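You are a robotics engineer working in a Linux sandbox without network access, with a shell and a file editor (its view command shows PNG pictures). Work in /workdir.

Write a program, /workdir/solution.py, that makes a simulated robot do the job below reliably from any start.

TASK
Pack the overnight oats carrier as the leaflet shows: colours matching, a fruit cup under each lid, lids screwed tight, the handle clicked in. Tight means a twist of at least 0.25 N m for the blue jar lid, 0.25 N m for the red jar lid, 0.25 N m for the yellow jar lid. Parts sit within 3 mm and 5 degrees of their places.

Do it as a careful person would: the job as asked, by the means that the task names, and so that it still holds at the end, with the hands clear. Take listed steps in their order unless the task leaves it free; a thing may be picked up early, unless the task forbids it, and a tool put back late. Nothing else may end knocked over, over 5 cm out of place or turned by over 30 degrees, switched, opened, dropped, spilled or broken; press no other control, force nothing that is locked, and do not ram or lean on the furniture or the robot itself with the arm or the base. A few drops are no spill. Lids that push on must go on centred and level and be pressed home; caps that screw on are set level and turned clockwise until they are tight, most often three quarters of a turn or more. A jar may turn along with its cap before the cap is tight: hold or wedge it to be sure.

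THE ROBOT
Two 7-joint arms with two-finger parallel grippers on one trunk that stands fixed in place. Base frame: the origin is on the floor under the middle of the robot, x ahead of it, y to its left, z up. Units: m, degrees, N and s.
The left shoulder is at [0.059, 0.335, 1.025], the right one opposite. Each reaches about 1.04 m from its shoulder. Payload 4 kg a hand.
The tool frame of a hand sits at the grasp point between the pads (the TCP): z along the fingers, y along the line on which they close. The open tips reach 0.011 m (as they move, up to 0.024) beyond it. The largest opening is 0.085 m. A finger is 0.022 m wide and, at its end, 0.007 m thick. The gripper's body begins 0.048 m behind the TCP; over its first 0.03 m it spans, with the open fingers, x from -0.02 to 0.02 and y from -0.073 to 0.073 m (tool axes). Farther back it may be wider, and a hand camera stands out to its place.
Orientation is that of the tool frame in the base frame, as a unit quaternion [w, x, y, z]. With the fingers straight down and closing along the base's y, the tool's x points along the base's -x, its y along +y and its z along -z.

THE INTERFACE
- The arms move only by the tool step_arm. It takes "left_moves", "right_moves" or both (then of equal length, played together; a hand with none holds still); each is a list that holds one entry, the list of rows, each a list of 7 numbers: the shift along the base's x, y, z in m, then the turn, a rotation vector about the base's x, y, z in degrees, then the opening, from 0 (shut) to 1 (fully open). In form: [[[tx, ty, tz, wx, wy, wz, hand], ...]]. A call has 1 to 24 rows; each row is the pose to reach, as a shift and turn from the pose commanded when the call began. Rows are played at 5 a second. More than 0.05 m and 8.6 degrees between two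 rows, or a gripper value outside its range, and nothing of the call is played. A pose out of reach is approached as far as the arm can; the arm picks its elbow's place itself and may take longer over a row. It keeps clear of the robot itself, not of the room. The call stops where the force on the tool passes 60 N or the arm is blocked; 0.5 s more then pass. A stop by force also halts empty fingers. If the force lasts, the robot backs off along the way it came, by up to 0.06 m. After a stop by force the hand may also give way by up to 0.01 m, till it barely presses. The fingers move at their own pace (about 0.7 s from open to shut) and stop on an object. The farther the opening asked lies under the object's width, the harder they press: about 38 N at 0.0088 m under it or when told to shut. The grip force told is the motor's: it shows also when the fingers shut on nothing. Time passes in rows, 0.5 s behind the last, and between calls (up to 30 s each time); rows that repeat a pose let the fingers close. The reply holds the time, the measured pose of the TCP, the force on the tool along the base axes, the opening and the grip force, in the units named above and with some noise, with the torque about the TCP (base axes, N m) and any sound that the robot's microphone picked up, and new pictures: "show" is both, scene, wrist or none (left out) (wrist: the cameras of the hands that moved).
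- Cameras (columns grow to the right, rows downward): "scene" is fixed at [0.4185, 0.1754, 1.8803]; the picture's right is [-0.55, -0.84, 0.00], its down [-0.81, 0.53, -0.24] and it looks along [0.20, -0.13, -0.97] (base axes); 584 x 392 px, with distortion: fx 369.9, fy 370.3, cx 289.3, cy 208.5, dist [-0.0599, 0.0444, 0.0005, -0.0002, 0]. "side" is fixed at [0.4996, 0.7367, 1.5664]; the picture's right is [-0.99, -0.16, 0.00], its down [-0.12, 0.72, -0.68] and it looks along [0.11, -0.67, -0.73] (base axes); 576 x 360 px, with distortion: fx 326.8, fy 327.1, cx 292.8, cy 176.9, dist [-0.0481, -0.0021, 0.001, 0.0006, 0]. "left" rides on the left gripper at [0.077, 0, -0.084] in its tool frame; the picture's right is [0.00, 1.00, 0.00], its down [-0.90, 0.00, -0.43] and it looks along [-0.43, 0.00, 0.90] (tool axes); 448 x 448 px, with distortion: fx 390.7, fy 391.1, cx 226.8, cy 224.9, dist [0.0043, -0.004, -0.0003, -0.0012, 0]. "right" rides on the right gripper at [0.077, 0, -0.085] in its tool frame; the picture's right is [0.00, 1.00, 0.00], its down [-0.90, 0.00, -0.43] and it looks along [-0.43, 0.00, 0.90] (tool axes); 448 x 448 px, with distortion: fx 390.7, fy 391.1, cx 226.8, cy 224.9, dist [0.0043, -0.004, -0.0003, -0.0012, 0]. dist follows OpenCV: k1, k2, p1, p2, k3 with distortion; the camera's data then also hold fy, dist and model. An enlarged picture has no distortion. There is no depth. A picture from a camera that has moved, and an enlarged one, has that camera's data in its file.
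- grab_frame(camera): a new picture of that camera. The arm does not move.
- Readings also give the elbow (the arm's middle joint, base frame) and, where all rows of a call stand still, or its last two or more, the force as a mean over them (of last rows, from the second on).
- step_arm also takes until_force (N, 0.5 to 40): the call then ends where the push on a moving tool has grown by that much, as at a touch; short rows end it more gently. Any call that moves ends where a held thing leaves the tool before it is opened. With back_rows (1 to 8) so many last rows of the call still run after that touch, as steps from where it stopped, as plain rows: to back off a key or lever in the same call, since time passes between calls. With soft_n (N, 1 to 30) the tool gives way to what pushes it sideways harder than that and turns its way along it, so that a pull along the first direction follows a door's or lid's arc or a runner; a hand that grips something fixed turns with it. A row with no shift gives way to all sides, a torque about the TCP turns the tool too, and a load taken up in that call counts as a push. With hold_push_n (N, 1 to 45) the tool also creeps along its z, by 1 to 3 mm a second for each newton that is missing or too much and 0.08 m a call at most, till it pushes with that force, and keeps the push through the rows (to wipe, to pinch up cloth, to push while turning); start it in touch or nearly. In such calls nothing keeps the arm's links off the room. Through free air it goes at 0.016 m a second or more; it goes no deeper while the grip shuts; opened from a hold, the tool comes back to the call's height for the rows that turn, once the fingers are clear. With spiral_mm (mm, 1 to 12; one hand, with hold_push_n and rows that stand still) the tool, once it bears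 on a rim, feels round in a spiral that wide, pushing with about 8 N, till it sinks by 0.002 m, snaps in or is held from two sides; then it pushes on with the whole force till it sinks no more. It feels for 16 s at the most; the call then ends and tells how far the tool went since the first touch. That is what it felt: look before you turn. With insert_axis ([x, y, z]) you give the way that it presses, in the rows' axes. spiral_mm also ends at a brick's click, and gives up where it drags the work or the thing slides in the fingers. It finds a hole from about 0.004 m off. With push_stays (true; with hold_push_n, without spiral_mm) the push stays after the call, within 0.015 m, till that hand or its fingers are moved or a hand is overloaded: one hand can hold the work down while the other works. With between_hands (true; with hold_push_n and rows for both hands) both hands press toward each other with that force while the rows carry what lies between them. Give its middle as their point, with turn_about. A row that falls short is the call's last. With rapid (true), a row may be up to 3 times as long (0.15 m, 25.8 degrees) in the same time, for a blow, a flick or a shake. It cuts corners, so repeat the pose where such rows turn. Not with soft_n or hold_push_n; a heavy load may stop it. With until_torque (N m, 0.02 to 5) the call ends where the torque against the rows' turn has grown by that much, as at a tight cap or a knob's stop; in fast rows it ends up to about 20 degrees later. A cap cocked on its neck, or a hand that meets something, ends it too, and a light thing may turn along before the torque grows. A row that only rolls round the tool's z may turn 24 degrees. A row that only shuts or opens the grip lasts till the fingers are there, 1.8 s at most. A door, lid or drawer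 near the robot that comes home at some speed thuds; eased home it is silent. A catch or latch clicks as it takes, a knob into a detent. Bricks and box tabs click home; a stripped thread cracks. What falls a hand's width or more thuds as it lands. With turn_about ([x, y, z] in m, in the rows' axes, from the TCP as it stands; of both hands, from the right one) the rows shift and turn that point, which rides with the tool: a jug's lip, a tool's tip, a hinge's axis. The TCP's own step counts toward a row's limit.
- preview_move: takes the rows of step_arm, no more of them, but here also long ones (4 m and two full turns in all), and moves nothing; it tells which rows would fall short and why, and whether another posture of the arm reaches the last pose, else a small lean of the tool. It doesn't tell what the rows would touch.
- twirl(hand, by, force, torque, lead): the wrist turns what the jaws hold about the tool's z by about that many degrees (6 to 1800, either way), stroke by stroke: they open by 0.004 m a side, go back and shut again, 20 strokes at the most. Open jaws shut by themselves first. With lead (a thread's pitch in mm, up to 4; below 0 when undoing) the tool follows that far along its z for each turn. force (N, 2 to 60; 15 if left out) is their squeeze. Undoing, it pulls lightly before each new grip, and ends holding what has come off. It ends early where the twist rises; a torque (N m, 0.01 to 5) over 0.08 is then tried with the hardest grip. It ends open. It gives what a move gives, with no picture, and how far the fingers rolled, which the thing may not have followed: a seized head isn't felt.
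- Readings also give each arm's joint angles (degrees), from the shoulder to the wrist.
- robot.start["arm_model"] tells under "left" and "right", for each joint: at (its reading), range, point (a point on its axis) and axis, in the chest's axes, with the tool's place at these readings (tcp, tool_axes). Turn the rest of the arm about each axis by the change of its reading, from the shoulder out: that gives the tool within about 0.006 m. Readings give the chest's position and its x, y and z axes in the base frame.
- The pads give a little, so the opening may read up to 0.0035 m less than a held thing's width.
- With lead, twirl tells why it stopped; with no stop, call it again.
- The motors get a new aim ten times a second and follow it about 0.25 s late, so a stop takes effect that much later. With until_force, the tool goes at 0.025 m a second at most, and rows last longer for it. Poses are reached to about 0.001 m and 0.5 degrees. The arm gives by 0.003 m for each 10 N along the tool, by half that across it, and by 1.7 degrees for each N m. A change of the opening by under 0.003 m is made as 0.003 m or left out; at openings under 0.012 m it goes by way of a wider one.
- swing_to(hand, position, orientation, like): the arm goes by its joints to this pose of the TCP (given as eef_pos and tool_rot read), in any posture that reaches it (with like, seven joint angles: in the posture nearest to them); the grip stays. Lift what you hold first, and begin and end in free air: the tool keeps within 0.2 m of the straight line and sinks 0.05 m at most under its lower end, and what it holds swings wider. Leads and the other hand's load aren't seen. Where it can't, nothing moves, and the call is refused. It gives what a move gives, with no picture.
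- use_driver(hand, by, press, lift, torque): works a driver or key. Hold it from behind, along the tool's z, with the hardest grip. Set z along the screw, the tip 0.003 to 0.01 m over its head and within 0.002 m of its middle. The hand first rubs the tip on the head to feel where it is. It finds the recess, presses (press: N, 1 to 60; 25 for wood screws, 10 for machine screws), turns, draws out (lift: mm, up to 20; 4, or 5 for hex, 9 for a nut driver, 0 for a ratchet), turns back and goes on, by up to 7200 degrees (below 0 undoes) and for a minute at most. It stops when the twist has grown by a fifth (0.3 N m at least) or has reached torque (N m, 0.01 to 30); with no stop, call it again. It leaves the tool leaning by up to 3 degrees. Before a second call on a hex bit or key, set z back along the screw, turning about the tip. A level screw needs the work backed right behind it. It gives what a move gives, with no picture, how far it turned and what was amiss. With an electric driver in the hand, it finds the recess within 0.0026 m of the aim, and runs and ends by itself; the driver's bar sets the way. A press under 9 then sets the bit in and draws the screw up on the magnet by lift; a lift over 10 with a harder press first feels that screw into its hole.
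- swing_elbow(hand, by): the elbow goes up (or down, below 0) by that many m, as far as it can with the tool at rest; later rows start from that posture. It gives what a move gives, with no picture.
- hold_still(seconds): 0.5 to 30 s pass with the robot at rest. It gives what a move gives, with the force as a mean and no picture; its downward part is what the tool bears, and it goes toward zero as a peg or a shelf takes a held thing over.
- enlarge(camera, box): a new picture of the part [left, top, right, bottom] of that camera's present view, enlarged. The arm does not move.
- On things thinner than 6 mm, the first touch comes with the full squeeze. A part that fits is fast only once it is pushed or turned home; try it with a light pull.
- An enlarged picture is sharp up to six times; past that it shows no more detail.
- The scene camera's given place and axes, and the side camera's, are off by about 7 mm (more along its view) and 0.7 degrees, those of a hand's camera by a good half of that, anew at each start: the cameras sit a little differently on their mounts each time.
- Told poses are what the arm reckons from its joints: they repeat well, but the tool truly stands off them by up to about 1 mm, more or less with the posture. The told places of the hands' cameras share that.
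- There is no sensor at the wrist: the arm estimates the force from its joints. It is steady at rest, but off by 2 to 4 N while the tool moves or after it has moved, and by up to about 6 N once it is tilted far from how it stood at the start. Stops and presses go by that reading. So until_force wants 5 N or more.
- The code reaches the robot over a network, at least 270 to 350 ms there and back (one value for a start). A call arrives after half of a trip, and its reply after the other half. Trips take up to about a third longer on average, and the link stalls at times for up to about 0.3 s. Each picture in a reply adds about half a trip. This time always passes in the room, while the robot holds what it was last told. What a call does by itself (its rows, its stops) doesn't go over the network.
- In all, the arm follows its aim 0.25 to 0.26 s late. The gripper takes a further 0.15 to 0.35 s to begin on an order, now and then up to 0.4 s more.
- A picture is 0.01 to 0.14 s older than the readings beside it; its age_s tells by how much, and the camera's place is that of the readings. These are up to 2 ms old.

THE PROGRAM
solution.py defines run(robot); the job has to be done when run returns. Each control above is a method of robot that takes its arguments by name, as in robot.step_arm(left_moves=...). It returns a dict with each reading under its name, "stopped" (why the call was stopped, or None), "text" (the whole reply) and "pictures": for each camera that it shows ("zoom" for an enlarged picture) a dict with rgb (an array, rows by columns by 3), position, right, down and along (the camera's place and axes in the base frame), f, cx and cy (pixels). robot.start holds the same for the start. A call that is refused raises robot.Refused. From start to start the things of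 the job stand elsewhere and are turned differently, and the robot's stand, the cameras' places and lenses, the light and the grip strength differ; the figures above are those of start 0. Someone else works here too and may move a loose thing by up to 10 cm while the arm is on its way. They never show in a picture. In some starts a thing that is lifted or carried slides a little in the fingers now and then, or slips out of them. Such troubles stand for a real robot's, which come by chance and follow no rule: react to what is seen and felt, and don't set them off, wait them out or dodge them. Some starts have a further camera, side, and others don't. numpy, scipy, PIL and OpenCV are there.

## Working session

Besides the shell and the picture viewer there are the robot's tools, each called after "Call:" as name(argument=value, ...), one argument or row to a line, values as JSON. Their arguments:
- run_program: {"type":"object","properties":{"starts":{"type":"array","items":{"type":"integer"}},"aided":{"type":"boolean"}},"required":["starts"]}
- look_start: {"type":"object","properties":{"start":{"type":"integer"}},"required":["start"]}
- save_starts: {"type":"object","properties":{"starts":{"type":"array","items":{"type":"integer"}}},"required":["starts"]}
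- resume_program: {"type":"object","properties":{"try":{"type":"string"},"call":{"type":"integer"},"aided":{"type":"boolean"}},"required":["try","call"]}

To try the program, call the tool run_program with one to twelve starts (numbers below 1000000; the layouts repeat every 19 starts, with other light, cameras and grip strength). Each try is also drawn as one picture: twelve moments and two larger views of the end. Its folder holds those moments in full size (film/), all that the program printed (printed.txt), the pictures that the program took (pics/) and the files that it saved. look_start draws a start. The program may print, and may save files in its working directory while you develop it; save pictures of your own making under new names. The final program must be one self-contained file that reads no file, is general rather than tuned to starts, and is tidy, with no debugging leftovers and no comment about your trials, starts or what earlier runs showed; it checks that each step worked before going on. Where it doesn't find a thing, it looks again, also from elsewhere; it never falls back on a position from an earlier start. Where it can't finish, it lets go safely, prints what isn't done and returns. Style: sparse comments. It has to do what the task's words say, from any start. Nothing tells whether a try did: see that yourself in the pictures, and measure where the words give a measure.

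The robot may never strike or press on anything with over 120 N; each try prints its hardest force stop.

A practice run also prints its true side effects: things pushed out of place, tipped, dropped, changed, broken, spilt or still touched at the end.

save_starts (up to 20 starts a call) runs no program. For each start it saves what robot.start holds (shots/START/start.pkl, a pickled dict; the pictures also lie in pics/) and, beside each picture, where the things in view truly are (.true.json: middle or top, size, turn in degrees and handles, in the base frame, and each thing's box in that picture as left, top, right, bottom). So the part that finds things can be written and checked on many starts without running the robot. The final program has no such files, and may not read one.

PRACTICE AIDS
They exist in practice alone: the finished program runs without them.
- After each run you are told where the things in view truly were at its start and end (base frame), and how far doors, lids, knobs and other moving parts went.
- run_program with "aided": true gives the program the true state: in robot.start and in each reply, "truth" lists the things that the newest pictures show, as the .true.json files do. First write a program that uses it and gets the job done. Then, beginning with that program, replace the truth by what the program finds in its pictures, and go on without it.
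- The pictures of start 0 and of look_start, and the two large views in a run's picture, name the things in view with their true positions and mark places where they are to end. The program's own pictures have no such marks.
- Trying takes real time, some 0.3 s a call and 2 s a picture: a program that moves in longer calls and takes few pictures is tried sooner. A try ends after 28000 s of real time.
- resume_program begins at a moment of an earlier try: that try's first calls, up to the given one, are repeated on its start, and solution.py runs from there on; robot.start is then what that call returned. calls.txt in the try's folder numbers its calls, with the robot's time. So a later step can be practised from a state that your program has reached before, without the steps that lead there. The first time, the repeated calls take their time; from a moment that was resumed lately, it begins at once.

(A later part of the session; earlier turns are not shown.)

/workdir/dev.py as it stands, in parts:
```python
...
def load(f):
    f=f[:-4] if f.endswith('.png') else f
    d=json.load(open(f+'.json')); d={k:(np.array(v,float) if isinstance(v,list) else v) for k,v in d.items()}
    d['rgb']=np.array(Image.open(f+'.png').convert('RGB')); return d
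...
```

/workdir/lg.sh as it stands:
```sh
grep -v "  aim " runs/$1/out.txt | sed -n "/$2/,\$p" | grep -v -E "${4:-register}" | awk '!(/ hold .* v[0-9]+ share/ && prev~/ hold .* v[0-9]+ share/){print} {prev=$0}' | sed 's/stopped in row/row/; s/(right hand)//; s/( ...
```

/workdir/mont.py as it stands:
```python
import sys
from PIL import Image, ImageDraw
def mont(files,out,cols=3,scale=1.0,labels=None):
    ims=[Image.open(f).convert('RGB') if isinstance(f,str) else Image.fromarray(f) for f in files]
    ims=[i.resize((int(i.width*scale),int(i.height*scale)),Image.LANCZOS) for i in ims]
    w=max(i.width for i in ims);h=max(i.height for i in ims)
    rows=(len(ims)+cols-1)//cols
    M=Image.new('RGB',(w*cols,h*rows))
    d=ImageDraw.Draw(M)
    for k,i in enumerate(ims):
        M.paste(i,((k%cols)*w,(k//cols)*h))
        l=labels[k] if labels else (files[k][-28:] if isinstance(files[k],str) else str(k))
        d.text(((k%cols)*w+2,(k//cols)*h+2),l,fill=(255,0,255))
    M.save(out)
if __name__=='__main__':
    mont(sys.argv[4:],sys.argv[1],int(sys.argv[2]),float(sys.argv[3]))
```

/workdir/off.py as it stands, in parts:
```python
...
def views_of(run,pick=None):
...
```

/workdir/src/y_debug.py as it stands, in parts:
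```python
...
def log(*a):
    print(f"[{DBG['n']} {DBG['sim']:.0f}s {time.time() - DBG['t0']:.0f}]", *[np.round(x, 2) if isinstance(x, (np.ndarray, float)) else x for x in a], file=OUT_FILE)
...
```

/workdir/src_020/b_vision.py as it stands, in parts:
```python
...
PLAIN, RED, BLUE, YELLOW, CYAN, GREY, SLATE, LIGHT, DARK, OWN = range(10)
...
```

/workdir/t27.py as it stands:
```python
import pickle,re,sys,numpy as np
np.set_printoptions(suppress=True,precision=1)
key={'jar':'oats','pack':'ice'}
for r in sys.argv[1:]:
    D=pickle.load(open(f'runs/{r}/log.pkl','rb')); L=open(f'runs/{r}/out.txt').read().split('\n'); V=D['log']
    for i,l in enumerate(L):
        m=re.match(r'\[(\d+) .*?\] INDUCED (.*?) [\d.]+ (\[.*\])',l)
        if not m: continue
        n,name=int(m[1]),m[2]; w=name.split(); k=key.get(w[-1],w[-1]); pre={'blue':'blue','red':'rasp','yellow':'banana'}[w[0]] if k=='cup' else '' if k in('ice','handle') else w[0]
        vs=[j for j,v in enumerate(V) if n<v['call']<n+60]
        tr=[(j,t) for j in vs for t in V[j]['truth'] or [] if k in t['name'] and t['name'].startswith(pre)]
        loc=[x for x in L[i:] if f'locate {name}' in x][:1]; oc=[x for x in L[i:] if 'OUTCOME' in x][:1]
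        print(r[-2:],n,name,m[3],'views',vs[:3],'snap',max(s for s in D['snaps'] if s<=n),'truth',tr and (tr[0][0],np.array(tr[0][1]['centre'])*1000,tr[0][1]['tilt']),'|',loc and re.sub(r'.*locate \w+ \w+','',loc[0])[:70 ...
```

Call:
run_program(
  starts=[76,77,80,84,86,90,91,93],
  aided=true,
)

```text
start 76: the program ran to its end; ended at 1745 s after 702 calls; force stops 0; side effects: none; picture: runs/020_start76/film.png
truly, at the start (base frame, m): blue oats jar middle [0.807, 0.309, 0.789], turned 173.0 degrees; blueberry cup middle [0.811, 0.194, 0.767], turned -117.0 degrees; blue picnic spoon middle [0.715, -0.3, 0.806], turned -90.0 degrees; red oats jar middle [0.69, 0.454, 0.765], turned -105.0 degrees; raspberry cup middle [0.71, 0.23, 0.767], turned -90.0 degrees; red picnic spoon middle [0.715, -0.355, 0.806], turned -90.0 degrees; yellow oats jar middle [0.506, 0.115, 0.765], turned -170.0 degrees; banana cup middle [0.71, 0.31, 0.767], turned -90.0 degrees; yellow picnic spoon middle [0.715, -0.245, 0.806], turned -90.0 degrees; ice pack middle [0.773, -0.372, 0.783], turned -93.0 degrees; ice pack middle [0.619, 0.32, 0.783], turned 10.0 degrees; blue jar lid middle [0.763, -0.477, 0.768], turned -92.0 degrees; red jar lid middle [0.568, -0.317, 0.764], turned 73.0 degrees; yellow jar lid middle [0.671, -0.436, 0.768], turned 120.0 degrees; carry handle middle [0.8, -0.05, 0.826], turned -90.0 degrees
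truly, at the end (base frame, m): blue oats jar middle [0.638, 0.029, 0.795], turned -90.0 degrees; blueberry cup middle [0.638, 0.029, 0.829], turned -71.0 degrees; blue picnic spoon middle [0.685, 0.029, 0.812], turned -90.0 degrees; red oats jar middle [0.638, -0.048, 0.795], turned -90.0 degrees; raspberry cup middle [0.637, -0.048, 0.829], turned -131.0 degrees; red picnic spoon middle [0.685, -0.049, 0.812], turned -90.0 degrees; yellow oats jar middle [0.638, -0.126, 0.795], turned -91.0 degrees; banana cup middle [0.638, -0.126, 0.829], turned -110.0 degrees; yellow picnic spoon middle [0.685, -0.126, 0.812], turned -90.0 degrees; ice pack middle [0.714, -0.097, 0.789], turned -90.0 degrees; ice pack middle [0.715, -0.001, 0.789], turned 90.0 degrees; blue jar lid middle [0.638, 0.029, 0.83], turned 126.0 degrees; red jar lid middle [0.638, -0.048, 0.83], turned 59.0 degrees; yellow jar lid middle [0.638, -0.126, 0.83], turned 171.0 degrees; carry handle middle [0.905, -0.055, 0.804], turned -105.0 degrees
blue jar: induced: the held thing left the tool
blue cup: induced: the held thing left the tool
blue lid: induced: the held thing left the tool
red lid: induced: the held thing left the tool
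red spoon: induced: the held thing left the tool
handle: induced: the held thing left the tool
Stopped: the left arm was stopped: fell short
Not done: handle

start 77: the program ran to its end; ended at 1986 s after 788 calls; force stops 0; side effects: none; picture: runs/020_start77/film.png
truly, at the start (base frame, m): blue oats jar middle [0.625, 0.24, 0.789], turned -90.0 degrees; blueberry cup middle [0.778, 0.207, 0.767], turned -20.0 degrees; blue picnic spoon middle [0.715, -0.3, 0.806], turned -90.0 degrees; red oats jar middle [0.608, 0.449, 0.765], turned 7.0 degrees; raspberry cup middle [0.71, 0.23, 0.767], turned -90.0 degrees; red picnic spoon middle [0.715, -0.355, 0.806], turned -90.0 degrees; yellow oats jar middle [0.723, 0.447, 0.765], turned 4.0 degrees; banana cup middle [0.71, 0.31, 0.767], turned -90.0 degrees; yellow picnic spoon middle [0.715, -0.245, 0.806], turned -90.0 degrees; ice pack middle [0.756, -0.416, 0.783], turned 77.0 degrees; ice pack middle [0.639, 0.144, 0.783], turned 116.0 degrees; blue jar lid middle [0.588, -0.442, 0.768], turned -54.0 degrees; red jar lid middle [0.812, -0.296, 0.768], turned -160.0 degrees; yellow jar lid middle [0.601, -0.343, 0.768], turned -28.0 degrees; carry handle middle [0.8, -0.05, 0.826], turned -90.0 degrees
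truly, at the end (base frame, m): blue oats jar middle [0.64, 0.028, 0.795], turned -1.0 degrees; blueberry cup middle [0.64, 0.028, 0.829], turned 56.0 degrees; blue picnic spoon middle [0.687, 0.028, 0.812], turned -91.0 degrees; red oats jar middle [0.639, -0.05, 0.795], turned 179.0 degrees; raspberry cup middle [0.639, -0.05, 0.829], turned -135.0 degrees; red picnic spoon middle [0.686, -0.051, 0.812], turned -91.0 degrees; yellow oats jar middle [0.638, -0.127, 0.795], turned -91.0 degrees; banana cup middle [0.637, -0.127, 0.829], turned 44.0 degrees; yellow picnic spoon middle [0.685, -0.128, 0.812], turned -91.0 degrees; ice pack middle [0.716, -0.099, 0.789], turned 89.0 degrees; ice pack middle [0.717, -0.003, 0.789], turned 89.0 degrees; blue jar lid middle [0.64, 0.028, 0.83], turned 140.0 degrees; red jar lid middle [0.639, -0.05, 0.83], turned 161.0 degrees; yellow jar lid middle [0.638, -0.127, 0.83], turned 12.0 degrees; carry handle middle [0.791, -0.032, 0.77], turned -91.0 degrees
truly, parts that move: cutlery drawer slides from 0 (shut) to 340 (open) mm: 0 at the start, 0 to 0 on the way, 0 at the end
yellow jar: induced: the held thing left the tool
red jar: induced: the held thing left the tool
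yellow cup: induced: the held thing left the tool
blue cup: induced: the held thing left the tool
blue cup: it is not in the hand
red lid: induced: the held thing left the tool
left ice pack: induced: the held thing left the tool
blue spoon: induced: the held thing left the tool
handle: induced: the held thing left the tool
Stopped: the left arm was stopped: fell short
Not done: handle

start 80: the program ran to its end; ended at 1905 s after 770 calls; force stops 0; side effects: none; picture: runs/020_start80/film.png
truly, at the start (base frame, m): blue oats jar middle [0.612, 0.326, 0.789], turned 84.0 degrees; blueberry cup middle [0.74, 0.255, 0.767], turned 39.0 degrees; blue picnic spoon middle [0.715, -0.2, 0.806], turned -90.0 degrees; red oats jar middle [0.523, 0.507, 0.765], turned -112.0 degrees; raspberry cup middle [0.71, 0.33, 0.767], turned -90.0 degrees; red picnic spoon middle [0.715, -0.255, 0.806], turned -90.0 degrees; yellow oats jar middle [0.593, 0.238, 0.789], turned 30.0 degrees; banana cup middle [0.735, 0.423, 0.767], turned -162.0 degrees; yellow picnic spoon middle [0.715, -0.145, 0.806], turned -90.0 degrees; ice pack middle [0.637, -0.373, 0.783], turned 174.0 degrees; ice pack middle [0.816, 0.299, 0.783], turned 123.0 degrees; blue jar lid middle [0.786, -0.338, 0.768], turned -180.0 degrees; red jar lid middle [0.608, -0.218, 0.768], turned 175.0 degrees; yellow jar lid middle [0.833, -0.21, 0.764], turned 56.0 degrees; carry handle middle [0.8, 0.05, 0.826], turned -90.0 degrees; jar carrier middle [0.661, 0.05, 0.771], turned -90.0 degrees
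truly, at the end (base frame, m): blue oats jar middle [0.641, 0.129, 0.795], turned 179.0 degrees; blueberry cup middle [0.641, 0.129, 0.829], turned -100.0 degrees; blue picnic spoon middle [0.688, 0.128, 0.812], turned -91.0 degrees; red oats jar middle [0.64, 0.051, 0.795], turned -1.0 degrees; raspberry cup middle [0.64, 0.051, 0.829], turned 62.0 degrees; red picnic spoon middle [0.687, 0.05, 0.812], turned -91.0 degrees; yellow oats jar middle [0.638, -0.027, 0.795], turned 89.0 degrees; banana cup middle [0.638, -0.027, 0.829], turned 27.0 degrees; yellow picnic spoon middle [0.686, -0.028, 0.812], turned -91.0 degrees; ice pack middle [0.715, 0.002, 0.789], turned 89.0 degrees; ice pack middle [0.718, 0.097, 0.789], turned 89.0 degrees; blue jar lid middle [0.641, 0.129, 0.83], turned 138.0 degrees; red jar lid middle [0.64, 0.051, 0.83], turned -44.0 degrees; yellow jar lid middle [0.638, -0.027, 0.83], turned -16.0 degrees; carry handle middle [0.886, 0.05, 0.803], turned -91.0 degrees
truly, parts that move: cutlery drawer slides from 0 (shut) to 340 (open) mm: 0 at the start, 0 to 0 on the way, 0 at the end
blue jar: induced: the held thing left the tool
yellow cup: induced: the held thing left the tool
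red cup: induced: the held thing left the tool
blue lid: induced: the held thing left the tool
yellow lid: induced: the held thing left the tool
left ice pack: induced: the held thing left the tool
right ice pack: induced: the held thing left the tool
blue spoon: induced: the held thing left the tool
red spoon: induced: the held thing left the tool
handle: induced: the held thing left the tool
Stopped: the left arm was stopped: fell short
Not done: handle

start 84: the program ran to its end; ended at 1381 s after 555 calls; force stops 0; side effects: none; picture: runs/020_start84/film.png
truly, at the start (base frame, m): blue oats jar middle [0.625, 0.39, 0.789], turned -90.0 degrees; blueberry cup middle [0.819, 0.285, 0.767], turned 60.0 degrees; blue picnic spoon middle [0.715, -0.15, 0.806], turned -90.0 degrees; red oats jar middle [0.588, 0.462, 0.789], turned 178.0 degrees; raspberry cup middle [0.71, 0.38, 0.767], turned -90.0 degrees; red picnic spoon middle [0.715, -0.205, 0.806], turned -90.0 degrees; yellow oats jar middle [0.51, 0.282, 0.765], turned 97.0 degrees; banana cup middle [0.698, 0.487, 0.767], turned -96.0 degrees; yellow picnic spoon middle [0.715, -0.095, 0.806], turned -90.0 degrees; ice pack middle [0.743, -0.328, 0.783], turned -39.0 degrees; ice pack middle [0.808, 0.585, 0.749], turned -26.0 degrees; blue jar lid middle [0.592, -0.268, 0.768], turned -35.0 degrees; red jar lid middle [0.563, -0.174, 0.763], turned 78.0 degrees; yellow jar lid middle [0.78, -0.167, 0.768], turned -23.0 degrees; carry handle middle [0.8, 0.1, 0.826], turned -90.0 degrees; jar carrier middle [0.661, 0.1, 0.771], turned -90.0 degrees
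truly, at the end (base frame, m): blue oats jar middle [0.661, 0.175, 0.795], turned -14.0 degrees; blueberry cup middle [0.661, 0.174, 0.829], turned 10.0 degrees; blue picnic spoon middle [0.706, 0.163, 0.812], turned -104.0 degrees; red oats jar middle [0.642, 0.099, 0.795], turned -104.0 degrees; raspberry cup middle [0.641, 0.099, 0.829], turned -50.0 degrees; red picnic spoon middle [0.688, 0.087, 0.812], turned -104.0 degrees; yellow oats jar middle [0.623, 0.024, 0.795], turned -14.0 degrees; banana cup middle [0.622, 0.024, 0.829], turned -159.0 degrees; yellow picnic spoon middle [0.669, 0.012, 0.812], turned -104.0 degrees; ice pack middle [0.705, 0.034, 0.789], turned -104.0 degrees; ice pack middle [0.728, 0.126, 0.789], turned -103.0 degrees; blue jar lid middle [0.661, 0.175, 0.83], turned 112.0 degrees; red jar lid middle [0.642, 0.099, 0.83], turned -81.0 degrees; yellow jar lid middle [0.623, 0.024, 0.83], turned -106.0 degrees; carry handle middle [0.774, 0.073, 0.765], turned -88.0 degrees
blue cup: induced: the held thing left the tool
red lid: it is not seen in its seat
right ice pack: it is not held in a way that fits
right ice pack: it is not held in a way that fits
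right ice pack: induced: the held thing left the tool
right ice pack: it is not held in a way that fits
right ice pack: it is not held in a way that fits
handle: induced: the held thing left the tool
handle: there is no place to set it down
handle: there is no place to set it down
handle: there is no place to set it down
handle: there is no place to set it down
handle: there is no place to set it down
handle: there is no place to set it down
handle: there is no place to set it down
handle: there is no place to set it down
Not done: handle

start 86: the program ran to its end; ended at 1545 s after 603 calls; force stops 0; side effects: none; picture: runs/020_start86/film.png
truly, at the start (base frame, m): blue oats jar middle [0.585, 0.591, 0.765], turned 93.0 degrees; blueberry cup middle [0.626, 0.289, 0.767], turned 146.0 degrees; blue picnic spoon middle [0.715, -0.15, 0.806], turned -90.0 degrees; red oats jar middle [0.702, 0.548, 0.784], turned -45.0 degrees; raspberry cup middle [0.71, 0.38, 0.767], turned -90.0 degrees; red picnic spoon middle [0.715, -0.205, 0.806], turned -90.0 degrees; yellow oats jar middle [0.516, 0.401, 0.765], turned -99.0 degrees; banana cup middle [0.71, 0.46, 0.767], turned -90.0 degrees; yellow picnic spoon middle [0.715, -0.095, 0.806], turned -90.0 degrees; ice pack middle [0.585, -0.101, 0.783], turned 170.0 degrees; ice pack middle [0.65, 0.376, 0.783], turned 81.0 degrees; blue jar lid middle [0.606, -0.343, 0.764], turned 166.0 degrees; red jar lid middle [0.787, -0.244, 0.768], turned 91.0 degrees; yellow jar lid middle [0.772, -0.149, 0.768], turned -13.0 degrees; carry handle middle [0.8, 0.1, 0.826], turned -90.0 degrees; jar carrier middle [0.661, 0.1, 0.771], turned -90.0 degrees
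truly, at the end (base frame, m): blue oats jar middle [0.644, 0.178, 0.795], turned -93.0 degrees; blueberry cup middle [0.644, 0.178, 0.829], turned -123.0 degrees; blue picnic spoon middle [0.693, 0.175, 0.812], turned -93.0 degrees; red oats jar middle [0.64, 0.1, 0.795], turned 87.0 degrees; raspberry cup middle [0.641, 0.1, 0.829], turned 180.0 degrees; red picnic spoon middle [0.688, 0.097, 0.812], turned -94.0 degrees; yellow oats jar middle [0.636, 0.022, 0.795], turned -3.0 degrees; banana cup middle [0.636, 0.022, 0.829], turned -138.0 degrees; yellow picnic spoon middle [0.684, 0.019, 0.812], turned -93.0 degrees; ice pack middle [0.715, 0.047, 0.789], turned -93.0 degrees; ice pack middle [0.721, 0.142, 0.789], turned 87.0 degrees; blue jar lid middle [0.644, 0.178, 0.83], turned -176.0 degrees; red jar lid middle [0.64, 0.1, 0.83], turned -82.0 degrees; yellow jar lid middle [0.636, 0.022, 0.83], turned 122.0 degrees; carry handle middle [0.766, 0.08, 0.764], turned -90.0 degrees
truly, parts that move: cutlery drawer slides from 0 (shut) to 340 (open) mm: 0 at the start, 0 to 0 on the way, 0 at the end
yellow jar: induced: the held thing left the tool
blue lid: induced: the held thing left the tool
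yellow lid: induced: the held thing left the tool
right ice pack: induced: the held thing left the tool
handle: induced: the held thing left the tool
handle: there is no place to set it down
handle: there is no place to set it down
handle: there is no place to set it down
handle: there is no place to set it down
handle: there is no place to set it down
handle: there is no place to set it down
handle: there is no place to set it down
handle: there is no place to set it down
Not done: handle

start 90: the program ran to its end; ended at 1831 s after 733 calls; force stops 0; side effects: none; picture: runs/020_start90/film.png
truly, at the start (base frame, m): blue oats jar middle [0.643, 0.237, 0.789], turned -92.0 degrees; blueberry cup middle [0.731, 0.134, 0.767], turned -135.0 degrees; blue picnic spoon middle [0.715, -0.3, 0.806], turned -90.0 degrees; red oats jar middle [0.509, 0.383, 0.765], turned 172.0 degrees; raspberry cup middle [0.71, 0.23, 0.767], turned -90.0 degrees; red picnic spoon middle [0.715, -0.355, 0.806], turned -90.0 degrees; yellow oats jar middle [0.62, 0.161, 0.789], turned -2.0 degrees; banana cup middle [0.71, 0.31, 0.767], turned -90.0 degrees; yellow picnic spoon middle [0.715, -0.245, 0.806], turned -90.0 degrees; ice pack middle [0.762, -0.343, 0.783], turned 93.0 degrees; ice pack middle [0.868, 0.27, 0.749], turned 133.0 degrees; blue jar lid middle [0.811, -0.436, 0.768], turned 141.0 degrees; red jar lid middle [0.562, -0.34, 0.763], turned -131.0 degrees; yellow jar lid middle [0.834, -0.288, 0.764], turned -169.0 degrees; carry handle middle [0.8, -0.05, 0.826], turned -90.0 degrees; jar carrier middle [0.661, -0.05, 0.771], turned -90.0 degrees
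truly, at the end (base frame, m): blue oats jar middle [0.64, 0.028, 0.795], turned -1.0 degrees; blueberry cup middle [0.64, 0.028, 0.829], turned 164.0 degrees; blue picnic spoon middle [0.687, 0.028, 0.812], turned -91.0 degrees; red oats jar middle [0.639, -0.05, 0.795], turned -91.0 degrees; raspberry cup middle [0.64, -0.05, 0.829], turned -133.0 degrees; red picnic spoon middle [0.685, -0.051, 0.812], turned -91.0 degrees; yellow oats jar middle [0.637, -0.127, 0.795], turned -91.0 degrees; banana cup middle [0.637, -0.127, 0.829], turned 131.0 degrees; yellow picnic spoon middle [0.684, -0.129, 0.812], turned -89.0 degrees; ice pack middle [0.714, -0.098, 0.789], turned 89.0 degrees; ice pack middle [0.716, -0.004, 0.789], turned -91.0 degrees; blue jar lid middle [0.64, 0.028, 0.83], turned -108.0 degrees; red jar lid middle [0.639, -0.05, 0.83], turned -52.0 degrees; yellow jar lid middle [0.637, -0.127, 0.83], turned 127.0 degrees; carry handle middle [0.772, -0.03, 0.763], turned -96.0 degrees
truly, parts that move: cutlery drawer slides from 0 (shut) to 340 (open) mm: 0 at the start, 0 to 0 on the way, 0 at the end
yellow jar: induced: the held thing left the tool
blue cup: induced: the held thing left the tool
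right ice pack: induced: the held thing left the tool
red spoon: induced: the held thing left the tool
yellow spoon: the right arm was stopped: stopped in row 10 (right hand): the held thing left the tool; the commanded pose is now the measured one
handle: induced: the held thing left the tool
handle: there is no place to set it down
handle: there is no place to set it down
handle: there is no place to set it down
handle: there is no place to set it down
handle: there is no place to set it down
handle: there is no place to set it down
handle: there is no place to set it down
handle: there is no place to set it down
Not done: handle

start 91: the program ran to its end; ended at 1247 s after 491 calls; force stops 0; side effects: none; picture: runs/020_start91/film.png
truly, at the start (base frame, m): blue oats jar middle [0.625, 0.34, 0.789], turned -90.0 degrees; blueberry cup middle [0.835, 0.286, 0.76], turned 152.0 degrees; blue picnic spoon middle [0.715, -0.2, 0.806], turned -90.0 degrees; red oats jar middle [0.545, 0.528, 0.765], turned 70.0 degrees; raspberry cup middle [0.71, 0.33, 0.767], turned -90.0 degrees; red picnic spoon middle [0.715, -0.255, 0.806], turned -90.0 degrees; yellow oats jar middle [0.599, 0.251, 0.789], turned 43.0 degrees; banana cup middle [0.707, 0.446, 0.767], turned -174.0 degrees; yellow picnic spoon middle [0.715, -0.145, 0.806], turned -90.0 degrees; ice pack middle [0.774, -0.326, 0.783], turned 59.0 degrees; ice pack middle [0.809, 0.414, 0.783], turned -93.0 degrees; blue jar lid middle [0.812, -0.199, 0.768], turned 48.0 degrees; red jar lid middle [0.614, -0.361, 0.768], turned -56.0 degrees; yellow jar lid middle [0.602, -0.24, 0.768], turned 76.0 degrees; carry handle middle [0.8, 0.05, 0.826], turned -90.0 degrees; jar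 carrier middle [0.661, 0.05, 0.771], turned -90.0 degrees
truly, at the end (base frame, m): blue oats jar middle [0.64, 0.129, 0.795], turned -1.0 degrees; blueberry cup middle [0.64, 0.129, 0.829], turned 85.0 degrees; blue picnic spoon middle [0.687, 0.129, 0.812], turned -91.0 degrees; red oats jar middle [0.639, 0.051, 0.795], turned 179.0 degrees; raspberry cup middle [0.639, 0.051, 0.829], turned 77.0 degrees; red picnic spoon middle [0.687, 0.05, 0.812], turned -90.0 degrees; yellow oats jar middle [0.639, -0.027, 0.795], turned 89.0 degrees; banana cup middle [0.638, -0.026, 0.829], turned 20.0 degrees; yellow picnic spoon middle [0.686, -0.028, 0.812], turned -90.0 degrees; ice pack middle [0.716, 0.002, 0.789], turned 89.0 degrees; ice pack middle [0.717, 0.098, 0.789], turned -90.0 degrees; blue jar lid middle [0.64, 0.129, 0.83], turned 164.0 degrees; red jar lid middle [0.639, 0.051, 0.83], turned 138.0 degrees; yellow jar lid middle [0.639, -0.027, 0.83], turned 72.0 degrees; carry handle middle [0.835, 0.034, 0.785], turned -97.0 degrees
truly, parts that move: cutlery drawer slides from 0 (shut) to 340 (open) mm: 0 at the start, 0 to 0 on the way, 0 at the end
yellow cup: it could not be lifted
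red cup: induced: the held thing left the tool
handle: induced: the held thing left the tool
handle: it could not be lifted
handle: there is no place to set it down
handle: there is no place to set it down
handle: there is no place to set it down
handle: there is no place to set it down
handle: there is no place to set it down
handle: there is no place to set it down
handle: there is no place to set it down
Not done: handle

start 93: the program ran to its end; ended at 1701 s after 681 calls; force stops 0; side effects: none; picture: runs/020_start93/film.png
truly, at the start (base frame, m): blue oats jar middle [0.707, 0.49, 0.765], turned 114.0 degrees; blueberry cup middle [0.746, 0.19, 0.767], turned 8.0 degrees; blue picnic spoon middle [0.715, -0.25, 0.806], turned -90.0 degrees; red oats jar middle [0.603, 0.297, 0.789], turned -41.0 degrees; raspberry cup middle [0.71, 0.28, 0.767], turned -90.0 degrees; red picnic spoon middle [0.715, -0.305, 0.806], turned -90.0 degrees; yellow oats jar middle [0.63, 0.191, 0.789], turned -80.0 degrees; banana cup middle [0.71, 0.36, 0.767], turned -90.0 degrees; yellow picnic spoon middle [0.715, -0.195, 0.806], turned -90.0 degrees; ice pack middle [0.732, -0.364, 0.783], turned 135.0 degrees; ice pack middle [0.809, 0.318, 0.783], turned -105.0 degrees; blue jar lid middle [0.61, -0.447, 0.763], turned -169.0 degrees; red jar lid middle [0.781, -0.257, 0.768], turned 134.0 degrees; yellow jar lid middle [0.594, -0.28, 0.768], turned 60.0 degrees; carry handle middle [0.8, 0.0, 0.826], turned -90.0 degrees; jar carrier middle [0.661, 0.0, 0.771], turned -90.0 degrees
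truly, at the end (base frame, m): blue oats jar middle [0.639, 0.078, 0.795], turned -1.0 degrees; blueberry cup middle [0.639, 0.078, 0.829], turned -118.0 degrees; blue picnic spoon middle [0.686, 0.078, 0.812], turned -91.0 degrees; red oats jar middle [0.639, 0.001, 0.795], turned 0.0 degrees; raspberry cup middle [0.639, 0.0, 0.829], turned -125.0 degrees; red picnic spoon middle [0.686, -0.001, 0.812], turned -90.0 degrees; yellow oats jar middle [0.638, -0.078, 0.795], turned 179.0 degrees; banana cup middle [0.638, -0.077, 0.829], turned -146.0 degrees; yellow picnic spoon middle [0.685, -0.078, 0.812], turned -91.0 degrees; ice pack middle [0.715, -0.049, 0.789], turned 89.0 degrees; ice pack middle [0.717, 0.048, 0.789], turned -91.0 degrees; blue jar lid middle [0.639, 0.078, 0.83], turned 79.0 degrees; red jar lid middle [0.639, 0.001, 0.83], turned 51.0 degrees; yellow jar lid middle [0.638, -0.078, 0.83], turned -105.0 degrees; carry handle middle [0.798, -0.026, 0.766], turned -86.0 degrees
yellow jar: induced: the held thing left the tool
blue jar: induced: the held thing left the tool
blue cup: induced: the held thing left the tool
left ice pack: induced: the held thing left the tool
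handle: induced: the held thing left the tool
Stopped: the left arm was stopped: fell short
Not done: handle
```

```bash
cd /workdir && cp -r src src_020; for r in 76 77 80 84 86 90 91 93; do echo "== $r"; ./lg.sh 020_start$r "INDUCED handle" 22 "track|align|hold change|over "; done | cut -c1-170
```

```text
== 76
538 INDUCED handle 0.54 [730.29 -48.37 908.63]
538 TROUBLE handle induced: the held thing left the tool
540 locate handle NOT FOUND
546 locate handle NOT FOUND
552 locate handle NOT FOUND
558 locate handle NOT FOUND
564 locate handle NOT FOUND
570 locate handle NOT FOUND
576 locate handle NOT FOUND
582 locate handle NOT FOUND
608 locate handle NOT FOUND
614 locate handle NOT FOUND
620 locate handle NOT FOUND
626 locate handle NOT FOUND
650 unwind right [ -47.4 49.4 -100.5 115.7 66.2 76.3 32. ]
654 locate handle NOT FOUND
660 locate handle NOT FOUND
666 locate handle NOT FOUND
672 locate handle NOT FOUND
672 SNAP pack handle
672 locate handle NOT FOUND
678 locate handle NOT FOUND
== 77
624 INDUCED handle 0.11 [788.3 -52.3 924.31]
624 TROUBLE handle induced: the held thing left the tool
626 locate handle NOT FOUND
632 locate handle NOT FOUND
638 locate handle NOT FOUND
644 locate handle NOT FOUND
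650 locate handle NOT FOUND
656 locate handle NOT FOUND
662 locate handle NOT FOUND
668 locate handle NOT FOUND
694 locate handle NOT FOUND
700 locate handle NOT FOUND
706 locate handle NOT FOUND
712 locate handle NOT FOUND
738 locate handle NOT FOUND
738 unwind right [ -76.8 68.5 -103.8 106.4 68.2 62.1 31.2]
746 locate handle NOT FOUND
752 locate handle NOT FOUND
758 locate handle NOT FOUND
758 SNAP pack handle
758 locate handle NOT FOUND
764 locate handle NOT FOUND
== 80
607 INDUCED handle 0.59 [720.26 50.53 908.35]
607 TROUBLE handle induced: the held thing left the tool
609 locate handle NOT FOUND
615 locate handle NOT FOUND
621 locate handle NOT FOUND
627 locate handle NOT FOUND
633 locate handle NOT FOUND
639 locate handle NOT FOUND
645 locate handle NOT FOUND
651 locate handle NOT FOUND
661 unwind left [ 67.9 25.7 100.7 121.9 -45.9 49.5 -48.5]
678 locate handle NOT FOUND
685 locate handle NOT FOUND
691 locate handle NOT FOUND
697 locate handle NOT FOUND
722 locate handle NOT FOUND
729 locate handle NOT FOUND
735 locate handle NOT FOUND
741 locate handle NOT FOUND
741 SNAP pack handle
741 locate handle NOT FOUND
747 locate handle NOT FOUND
== 84
532 INDUCED handle 0.37 [756.23 68.44 908.85]
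532 TROUBLE handle induced: the held thing left the tool
534 locate handle NOT FOUND
540 locate handle share 0.93 n 512 w 3 [793.4 56.5 768.7] tilt 106.4 yaw 0.5 err [ 0.4 -0.5 0.7] 107
540 SNAP pack handle
545 inspect handle v171 share 0.90 n 304 w 2 [793.5 56.4 768.8] tilt 106.5 yaw -0.1 err [ 0.5 -0.6 0.8] 107
545 seated 70.97 29.8 107.33
545 plan handle left spare 1 target 0 of 2 cost inf pick inf g 1.0 [-12. 0. 135.] 90.0
545 plan handle left spare 0.5 target 0 of 2 cost inf pick inf g 1.0 [-12. 0. 135.] 90.0
545 rescue handle right 0.5 216 4.74 12.0 [ 13.61 127.7 101.19] [-0.68 -0.28 0.68]
548 pick handle v172 share 0.95 n 105 w 1 [793.3 56.6 768.2] tilt 106.9 yaw 1.3 err [ 0.3 -0.4 0.2] 107
549 right {'until_force': 9} F [-1.4 1.6 3.4] T [-0.44 0.16 0.01] gap 18.9 
550 gripped 14.0 26.7 [-1. 0.9 5. ]
550 slant [-0.35 0.35 0. ] [5.41 6. ]
551 right {'until_force': 20} F [0.1 1.4 1.6] T [-0.42 0.22 -0.15] gap 14.0 
551 TROUBLE handle there is no place to set it down
551 TROUBLE handle there is no place to set it down
551 TROUBLE handle there is no place to set it down
551 TROUBLE handle there is no place to set it down
551 TROUBLE handle there is no place to set it down
551 TROUBLE handle there is no place to set it down
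551 TROUBLE handle there is no place to set it down
== 86
582 INDUCED handle 0.33 [766.72 101.08 925.23]
582 TROUBLE handle induced: the held thing left the tool
584 locate handle NOT FOUND
590 locate handle share 0.79 n 436 w 3 [778.8 77.8 763.6] tilt 93.7 yaw -3.9 err [-0.2 0.8 0.6] 94
590 SNAP pack handle
594 inspect handle v184 share 0.63 n 204 w 2 [778.3 77.6 763.6] tilt 93.9 yaw -0.4 err [-0.7 0.6 0.6] 94
594 moved? handle 0.63 320.0
594 locate handle share 0.63 n 205 w 2 [778.3 77.6 763.6] tilt 93.9 yaw -0.4 err [-0.7 0.6 0.6] 94
594 seated 47.63 8.49 93.99
594 plan handle left spare 1 target 0 of 2 cost inf pick inf g 1.0 [-12. 0. 135.] 90.0
594 plan handle left spare 0.5 target 0 of 2 cost inf pick inf g 1.0 [-12. 0. 135.] 90.0
594 rescue handle left 0.5 115 3.58 20.0 [ 18.08 16.22 129.18] [-0.9 0.31 0.29]
596 pick handle v185 share 0.61 n 74 w 1 [778.1 77.7 763.8] tilt 93.7 yaw -0.2 err [-0.9 0.7 0.8] 94
597 left {'until_force': 9} F [-1.5 2.9 -2. ] T [-0.3 -0.12 -0.03] gap 26.9 
598 gripped 19.9 31.3 [-1.5 3.5 -2.1]
598 slant [-0.5 0. 0. ] [5.69 5.5 ]
599 left {'until_force': 20} F [-1.7 4.3 -4.1] T [-0.86 -0.23 -0.19] gap 19.9 
599 TROUBLE handle there is no place to set it down
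599 TROUBLE handle there is no place to set it down
599 TROUBLE handle there is no place to set it down
599 TROUBLE handle there is no place to set it down
599 TROUBLE handle there is no place to set it down
== 90
604 INDUCED handle 0.13 [787.94 -50.27 925.33]
604 TROUBLE handle induced: the held thing left the tool
606 locate handle NOT FOUND
612 locate handle NOT FOUND
618 locate handle NOT FOUND
624 locate handle NOT FOUND
630 locate handle NOT FOUND
636 locate handle NOT FOUND
642 locate handle NOT FOUND
648 locate handle NOT FOUND
674 locate handle NOT FOUND
680 locate handle NOT FOUND
686 locate handle NOT FOUND
692 locate handle NOT FOUND
716 unwind right [ -47. 49.3 -100.3 115.6 66.4 76.7 31.8]
720 locate handle share 0.70 n 358 w 3 [800.3 -25.5 770.1] tilt 99.0 yaw -166.8 err [-2.7 3.5 6.1] 102
720 SNAP pack handle
724 inspect handle v243 share 0.82 n 274 w 2 [802.5 -28.1 764.4] tilt 101.8 yaw -179.7 err [-0.5 0.9 0.4] 102
724 seated 75.38 19.18 101.88
724 plan handle left spare 1 target 0 of 2 cost inf pick inf g 1.0 [-12. 0. 135.] 90.0
724 plan handle left spare 0.5 target 0 of 2 cost inf pick inf g 1.0 [-12. 0. 135.] 90.0
724 rescue handle right 0.5 91 4.83 12.0 [ -14.12 -107.55 116.17] [ 0.71 -0.08 0.7 ]
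== 91
458 INDUCED handle 0.58 [720.89 51.26 909.94]
458 TROUBLE handle induced: the held thing left the tool
460 left {} F [ 0.8 -0.3 0.2] T [-0.17 0.1 0.19] gap 26.2 heard: thud
460 locate handle NOT FOUND
466 locate handle share 0.61 n 355 w 3 [909.5 53.7 750.6] tilt 90.0 yaw -78.2 err [ 20.5 0.7 -44.4] 136
466 SNAP pack handle
470 inspect handle v143 share 0.60 n 224 w 2 [909.3 52.3 750.7] tilt 90.0 yaw 66.5 err [ 20.3 -0.7 -44.3] 136
470 moved? handle 0.6 368.0
470 locate handle share 0.74 n 268 w 2 [890.1 52.4 795.7] tilt 136.1 yaw -179.6 err [ 1.1 -0.6 0.7] 136
470 seated 276.43 88.09 136.09
470 plan handle left spare 1 target 0 of 2 cost inf pick inf g 1.0 [-12. 0. 135.] 90.0
470 plan handle left spare 0.5 target 0 of 2 cost inf pick inf g 1.0 [-12. 0. 135.] 90.0
470 rescue handle left 0.5 30 4.28 12.0 [ 17.11 71.48 125.88] [-0.86 -0.25 0.46]
473 pick handle v144 share 0.82 n 125 w 1 [889.7 52.8 796.2] tilt 135.7 yaw -179.6 err [ 0.7 -0.2 1.2] 136
474 left {'until_force': 9} F [0.7 0.3 3.2] T [-0.01 0.29 -0.07] gap 18.9 
475 gripped 12.2 32.1 [ 0.7 -0.1 3.5]
475 slant [-1. 0. 0.] [-32.7 -8.76]
476 left {'until_force': 20} F [ 2.6 0.5 -0.8] T [-0.33 0.39 -0.07] gap 3.5 row 14 : the held thing left the tool
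478 TROUBLE handle it could not be lifted
478 SNAP pack handle
482 inspect handle v146 share 0.80 n 288 w 2 [866.3 54.2 794.4] tilt 117.9 yaw -179.7 err [ 0.3 -0.8 1.4] 118
482 seated 266.78 68.26 117.91
== 93
515 INDUCED handle 0.82 [697.18 -0.82 929.19]
515 TROUBLE handle induced: the held thing left the tool
517 locate handle NOT FOUND
523 locate handle NOT FOUND
529 locate handle NOT FOUND
535 locate handle NOT FOUND
541 locate handle NOT FOUND
547 locate handle NOT FOUND
553 locate handle NOT FOUND
559 locate handle NOT FOUND
585 locate handle NOT FOUND
591 locate handle NOT FOUND
597 locate handle NOT FOUND
603 locate handle NOT FOUND
629 locate handle NOT FOUND
629 unwind right [ -67.9 70.8 -107.3 102.7 68.3 70.9 39.2]
637 locate handle NOT FOUND
643 locate handle NOT FOUND
649 locate handle NOT FOUND
649 SNAP pack handle
649 locate handle NOT FOUND
655 locate handle NOT FOUND
```

```bash
cd /workdir && grep -h unwind runs/020_*/out.txt | cut -c1-140; for r in 76 77 80 84 86 90 91 93; do grep -E "OUTCOME" runs/020_start$r/out.txt | awk '{printf "%s%s:%s ", substr($5,1,1),$(NF-2),$NF}'; echo; done; python3 - <<'E'
import pickle,glob,numpy as np
np.set_printoptions(suppress=True,precision=0,linewidth=200)
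for f in sorted(glob.glob('runs/020_*/log.pkl')):
    J=np.array(pickle.load(open(f,'rb'))['joints']); print(f[5:16],*[J[J[:,0]==s,1:].min(0).tolist()+J[J[:,0]==s,1:].max(0).tolist() for s in (1,-1)])
E
```

```text
[650 1599s 4369]    unwind right [ -47.4   49.4 -100.5  115.7   66.2   76.3   32. ]
[216 521s 1226]    unwind left [ 161.4  -37.3  148.    90.8   27.    38.6 -112.6]
[738 1844s 4851]    unwind right [ -76.8   68.5 -103.8  106.4   68.2   62.1   31.2]
[661 1621s 4490]    unwind left [ 67.9  25.7 100.7 121.9 -45.9  49.5 -48.5]
[188 454s 1077]    unwind right [ -72.1   49.4 -109.6   96.6   46.8  100.2  -35.7]
[716 1780s 4775]    unwind right [ -47.    49.3 -100.3  115.6   66.4   76.7   31.8]
[251 615s 1442]    unwind left [ -75.9   41.4 -101.8   96.6   40.4   92.8  -27.1]
[629 1543s 4226]    unwind right [ -67.9   70.8 -107.3  102.7   68.3   70.9   39.2]
[677 1691s 4504]    unwind left [ -65.3   41.4 -160.   139.6   58.8   88.7  -55.5]
yjar:21 rjar:39 bjar:38 ycup:20 rcup:19 bcup:39 blid:70 rlid:70 ylid:49 rpack:17 lpack:20 bspoon:20 rspoon:39 yspoon:20 hhandle:171 
yjar:49 rjar:62 bjar:17 ycup:40 rcup:21 bcup:53 blid:50 rlid:82 ylid:49 lpack:42 rpack:19 bspoon:38 rspoon:19 yspoon:26 hhandle:171 
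yjar:19 rjar:20 bjar:39 ycup:42 rcup:39 bcup:18 blid:72 rlid:50 ylid:71 lpack:38 rpack:42 bspoon:40 rspoon:39 yspoon:20 hhandle:171 
yjar:21 rjar:20 bjar:18 ycup:19 rcup:20 bcup:38 blid:52 rlid:70 ylid:48 rpack:65 lpack:36 bspoon:20 rspoon:21 yspoon:20 hhandle:32 
yjar:56 rjar:28 bjar:35 ycup:19 rcup:20 bcup:19 blid:110 rlid:45 ylid:69 rpack:42 lpack:20 bspoon:20 rspoon:21 yspoon:20 hhandle:30 
yjar:53 rjar:41 bjar:19 ycup:19 rcup:19 bcup:41 blid:52 rlid:52 ylid:59 rpack:39 lpack:57 bspoon:19 rspoon:38 yspoon:39 hhandle:137 
yjar:19 rjar:20 bjar:19 ycup:32 rcup:41 bcup:22 blid:51 rlid:49 ylid:49 lpack:19 rpack:19 bspoon:19 rspoon:21 yspoon:20 hhandle:42 
yjar:41 rjar:19 bjar:41 ycup:21 rcup:20 bcup:42 blid:53 rlid:49 ylid:49 lpack:38 rpack:19 bspoon:19 rspoon:21 yspoon:26 hhandle:171 
020_start76 [-72.0, -30.2, -75.9, 15.6, -66.1, 21.9, -159.4, 94.8, 74.8, 87.0, 139.1, 89.6, 110.7, 125.8] [-79.2, 6.3, -100.5, 17.8, -33.7, 10.9, -154.9, 69.0, 91.9, 56.9, 123.4, 87.5, 111.2, 114.4]
020_start77 [-79.5, -44.3, -91.8, 15.7, -68.7, 10.9, -155.9, 161.4, 91.1, 148.0, 142.6, 86.8, 109.7, 142.4] [-79.2, 5.4, -103.8, 13.8, -76.4, 15.8, -155.2, 84.1, 81.3, 95.9, 119.2, 83.4, 110.1, 137.5]
020_start80 [-78.2, 6.2, -94.0, 17.2, -93.4, 9.8, -163.6, 91.5, 85.1, 100.7, 125.7, 76.8, 117.5, 144.0] [-68.4, -74.2, -91.7, 15.8, -55.6, 14.5, -153.4, 113.9, 91.5, 68.9, 126.8, 80.7, 112.1, 150.7]
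020_start84 [-76.8, 6.4, -85.1, 19.6, -67.2, 12.4, -157.3, 76.0, 88.1, 94.7, 119.7, 97.7, 103.5, 136.8] [-72.4, 6.1, -109.6, 15.9, -46.7, 11.0, -131.2, 83.4, 76.6, 67.7, 119.3, 83.3, 112.9, 140.2]
020_start86 [-78.1, 6.2, -96.9, 20.2, -65.5, 14.9, -152.0, 75.7, 79.6, 86.0, 128.3, 95.1, 105.0, 138.4] [-63.7, 6.1, -79.5, 2.0, -42.9, 13.6, -141.5, 83.0, 85.4, 53.8, 115.5, 58.8, 110.1, 142.9]
020_start90 [-79.0, 3.8, -88.1, 14.1, -60.7, 25.0, -153.5, 77.1, 78.4, 66.5, 120.8, 89.5, 113.1, 125.5] [-79.0, 6.3, -100.3, 14.6, -32.0, 20.2, -149.3, 75.9, 87.7, 44.8, 125.4, 86.6, 113.5, 125.4]
020_start91 [-48.9, 6.0, -67.8, 17.6, -64.5, 16.7, -149.3, 74.2, 83.7, 74.4, 124.3, 70.0, 109.2, 136.2] [-64.8, 6.0, -74.6, 14.5, -47.2, 23.9, -141.4, 81.7, 85.2, 65.0, 105.2, 65.3, 111.5, 143.5]
020_start93 [-78.7, 3.1, -160.0, 14.9, -62.4, 19.4, -151.6, 84.3, 79.1, 73.6, 145.1, 85.4, 112.1, 126.3] [-78.4, 5.0, -107.3, 15.6, -43.5, 15.9, -149.2, 73.2, 78.4, 66.5, 119.2, 90.6, 112.6, 139.5]
```

```bash
cd /workdir && python3 t27.py 020_start76 020_start77 020_start80 020_start84 020_start86 020_start90 020_start91 020_start93 | grep handle | cut -c1-150; cat > t29.py <<'E'
from off import *
ims=[];lab=[]
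for a in sys.argv[1:]:
    run,idx=a.split(':'); idx=[int(i) for i in idx.split(',')]
    V=views_of(run,idx)[0]
    for i in idx:
        v=V[i]; m=np.stack([v.tints[SLATE]*255,v.tints[GREY]*160,v.tints[GREY]*160],-1).astype(np.uint8)
        ims+=[cv2.resize(v.rgb.astype(np.uint8),(300,300),interpolation=cv2.INTER_AREA),cv2.resize(m,(300,300),interpolation=cv2.INTER_AREA)]; lab+=[f'{run[-2:]} v{i}','']
mont(ims,'v/a.png',6,1,lab)
E
```

```text
76 538 handle [730.29 -48.37 908.63] views [167, 168, 169] snap 526 truth (167, array([905., -55., 804.]), 149) |  FOUND | FAILED 171
77 624 handle [788.3  -52.3  924.31] views [195, 196, 197] snap 612 truth (195, array([791., -32., 770.]), 108) |  FOUND | FAILED 171
80 607 handle [720.26  50.53 908.35] views [191, 192, 193] snap 594 truth (191, array([886.,  50., 803.]), 148) |  FOUND | FAILED 171
84 532 handle [756.23  68.44 908.85] views [167, 168, 169] snap 519 truth (167, array([793.,  57., 768.]), 107) |  FOUND | FAILED 32
86 582 handle [766.72 101.08 925.23] views [180, 181, 182] snap 569 truth (180, array([779.,  77., 763.]), 94) |  FOUND | FAILED 30
90 604 handle [787.94 -50.27 925.33] views [188, 189, 190] snap 592 truth (188, array([803., -29., 764.]), 102) |  FOUND | FAILED 137
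91 458 handle [720.89  51.26 909.94] views [139, 140, 141] snap 445 truth (139, array([889.,  53., 795.]), 136) |  FOUND | FAILED 42
93 515 handle [697.18  -0.82 929.19] views [157, 158, 159] snap 503 truth (157, array([798., -26., 766.]), 104) |  FOUND | FAILED 171
```

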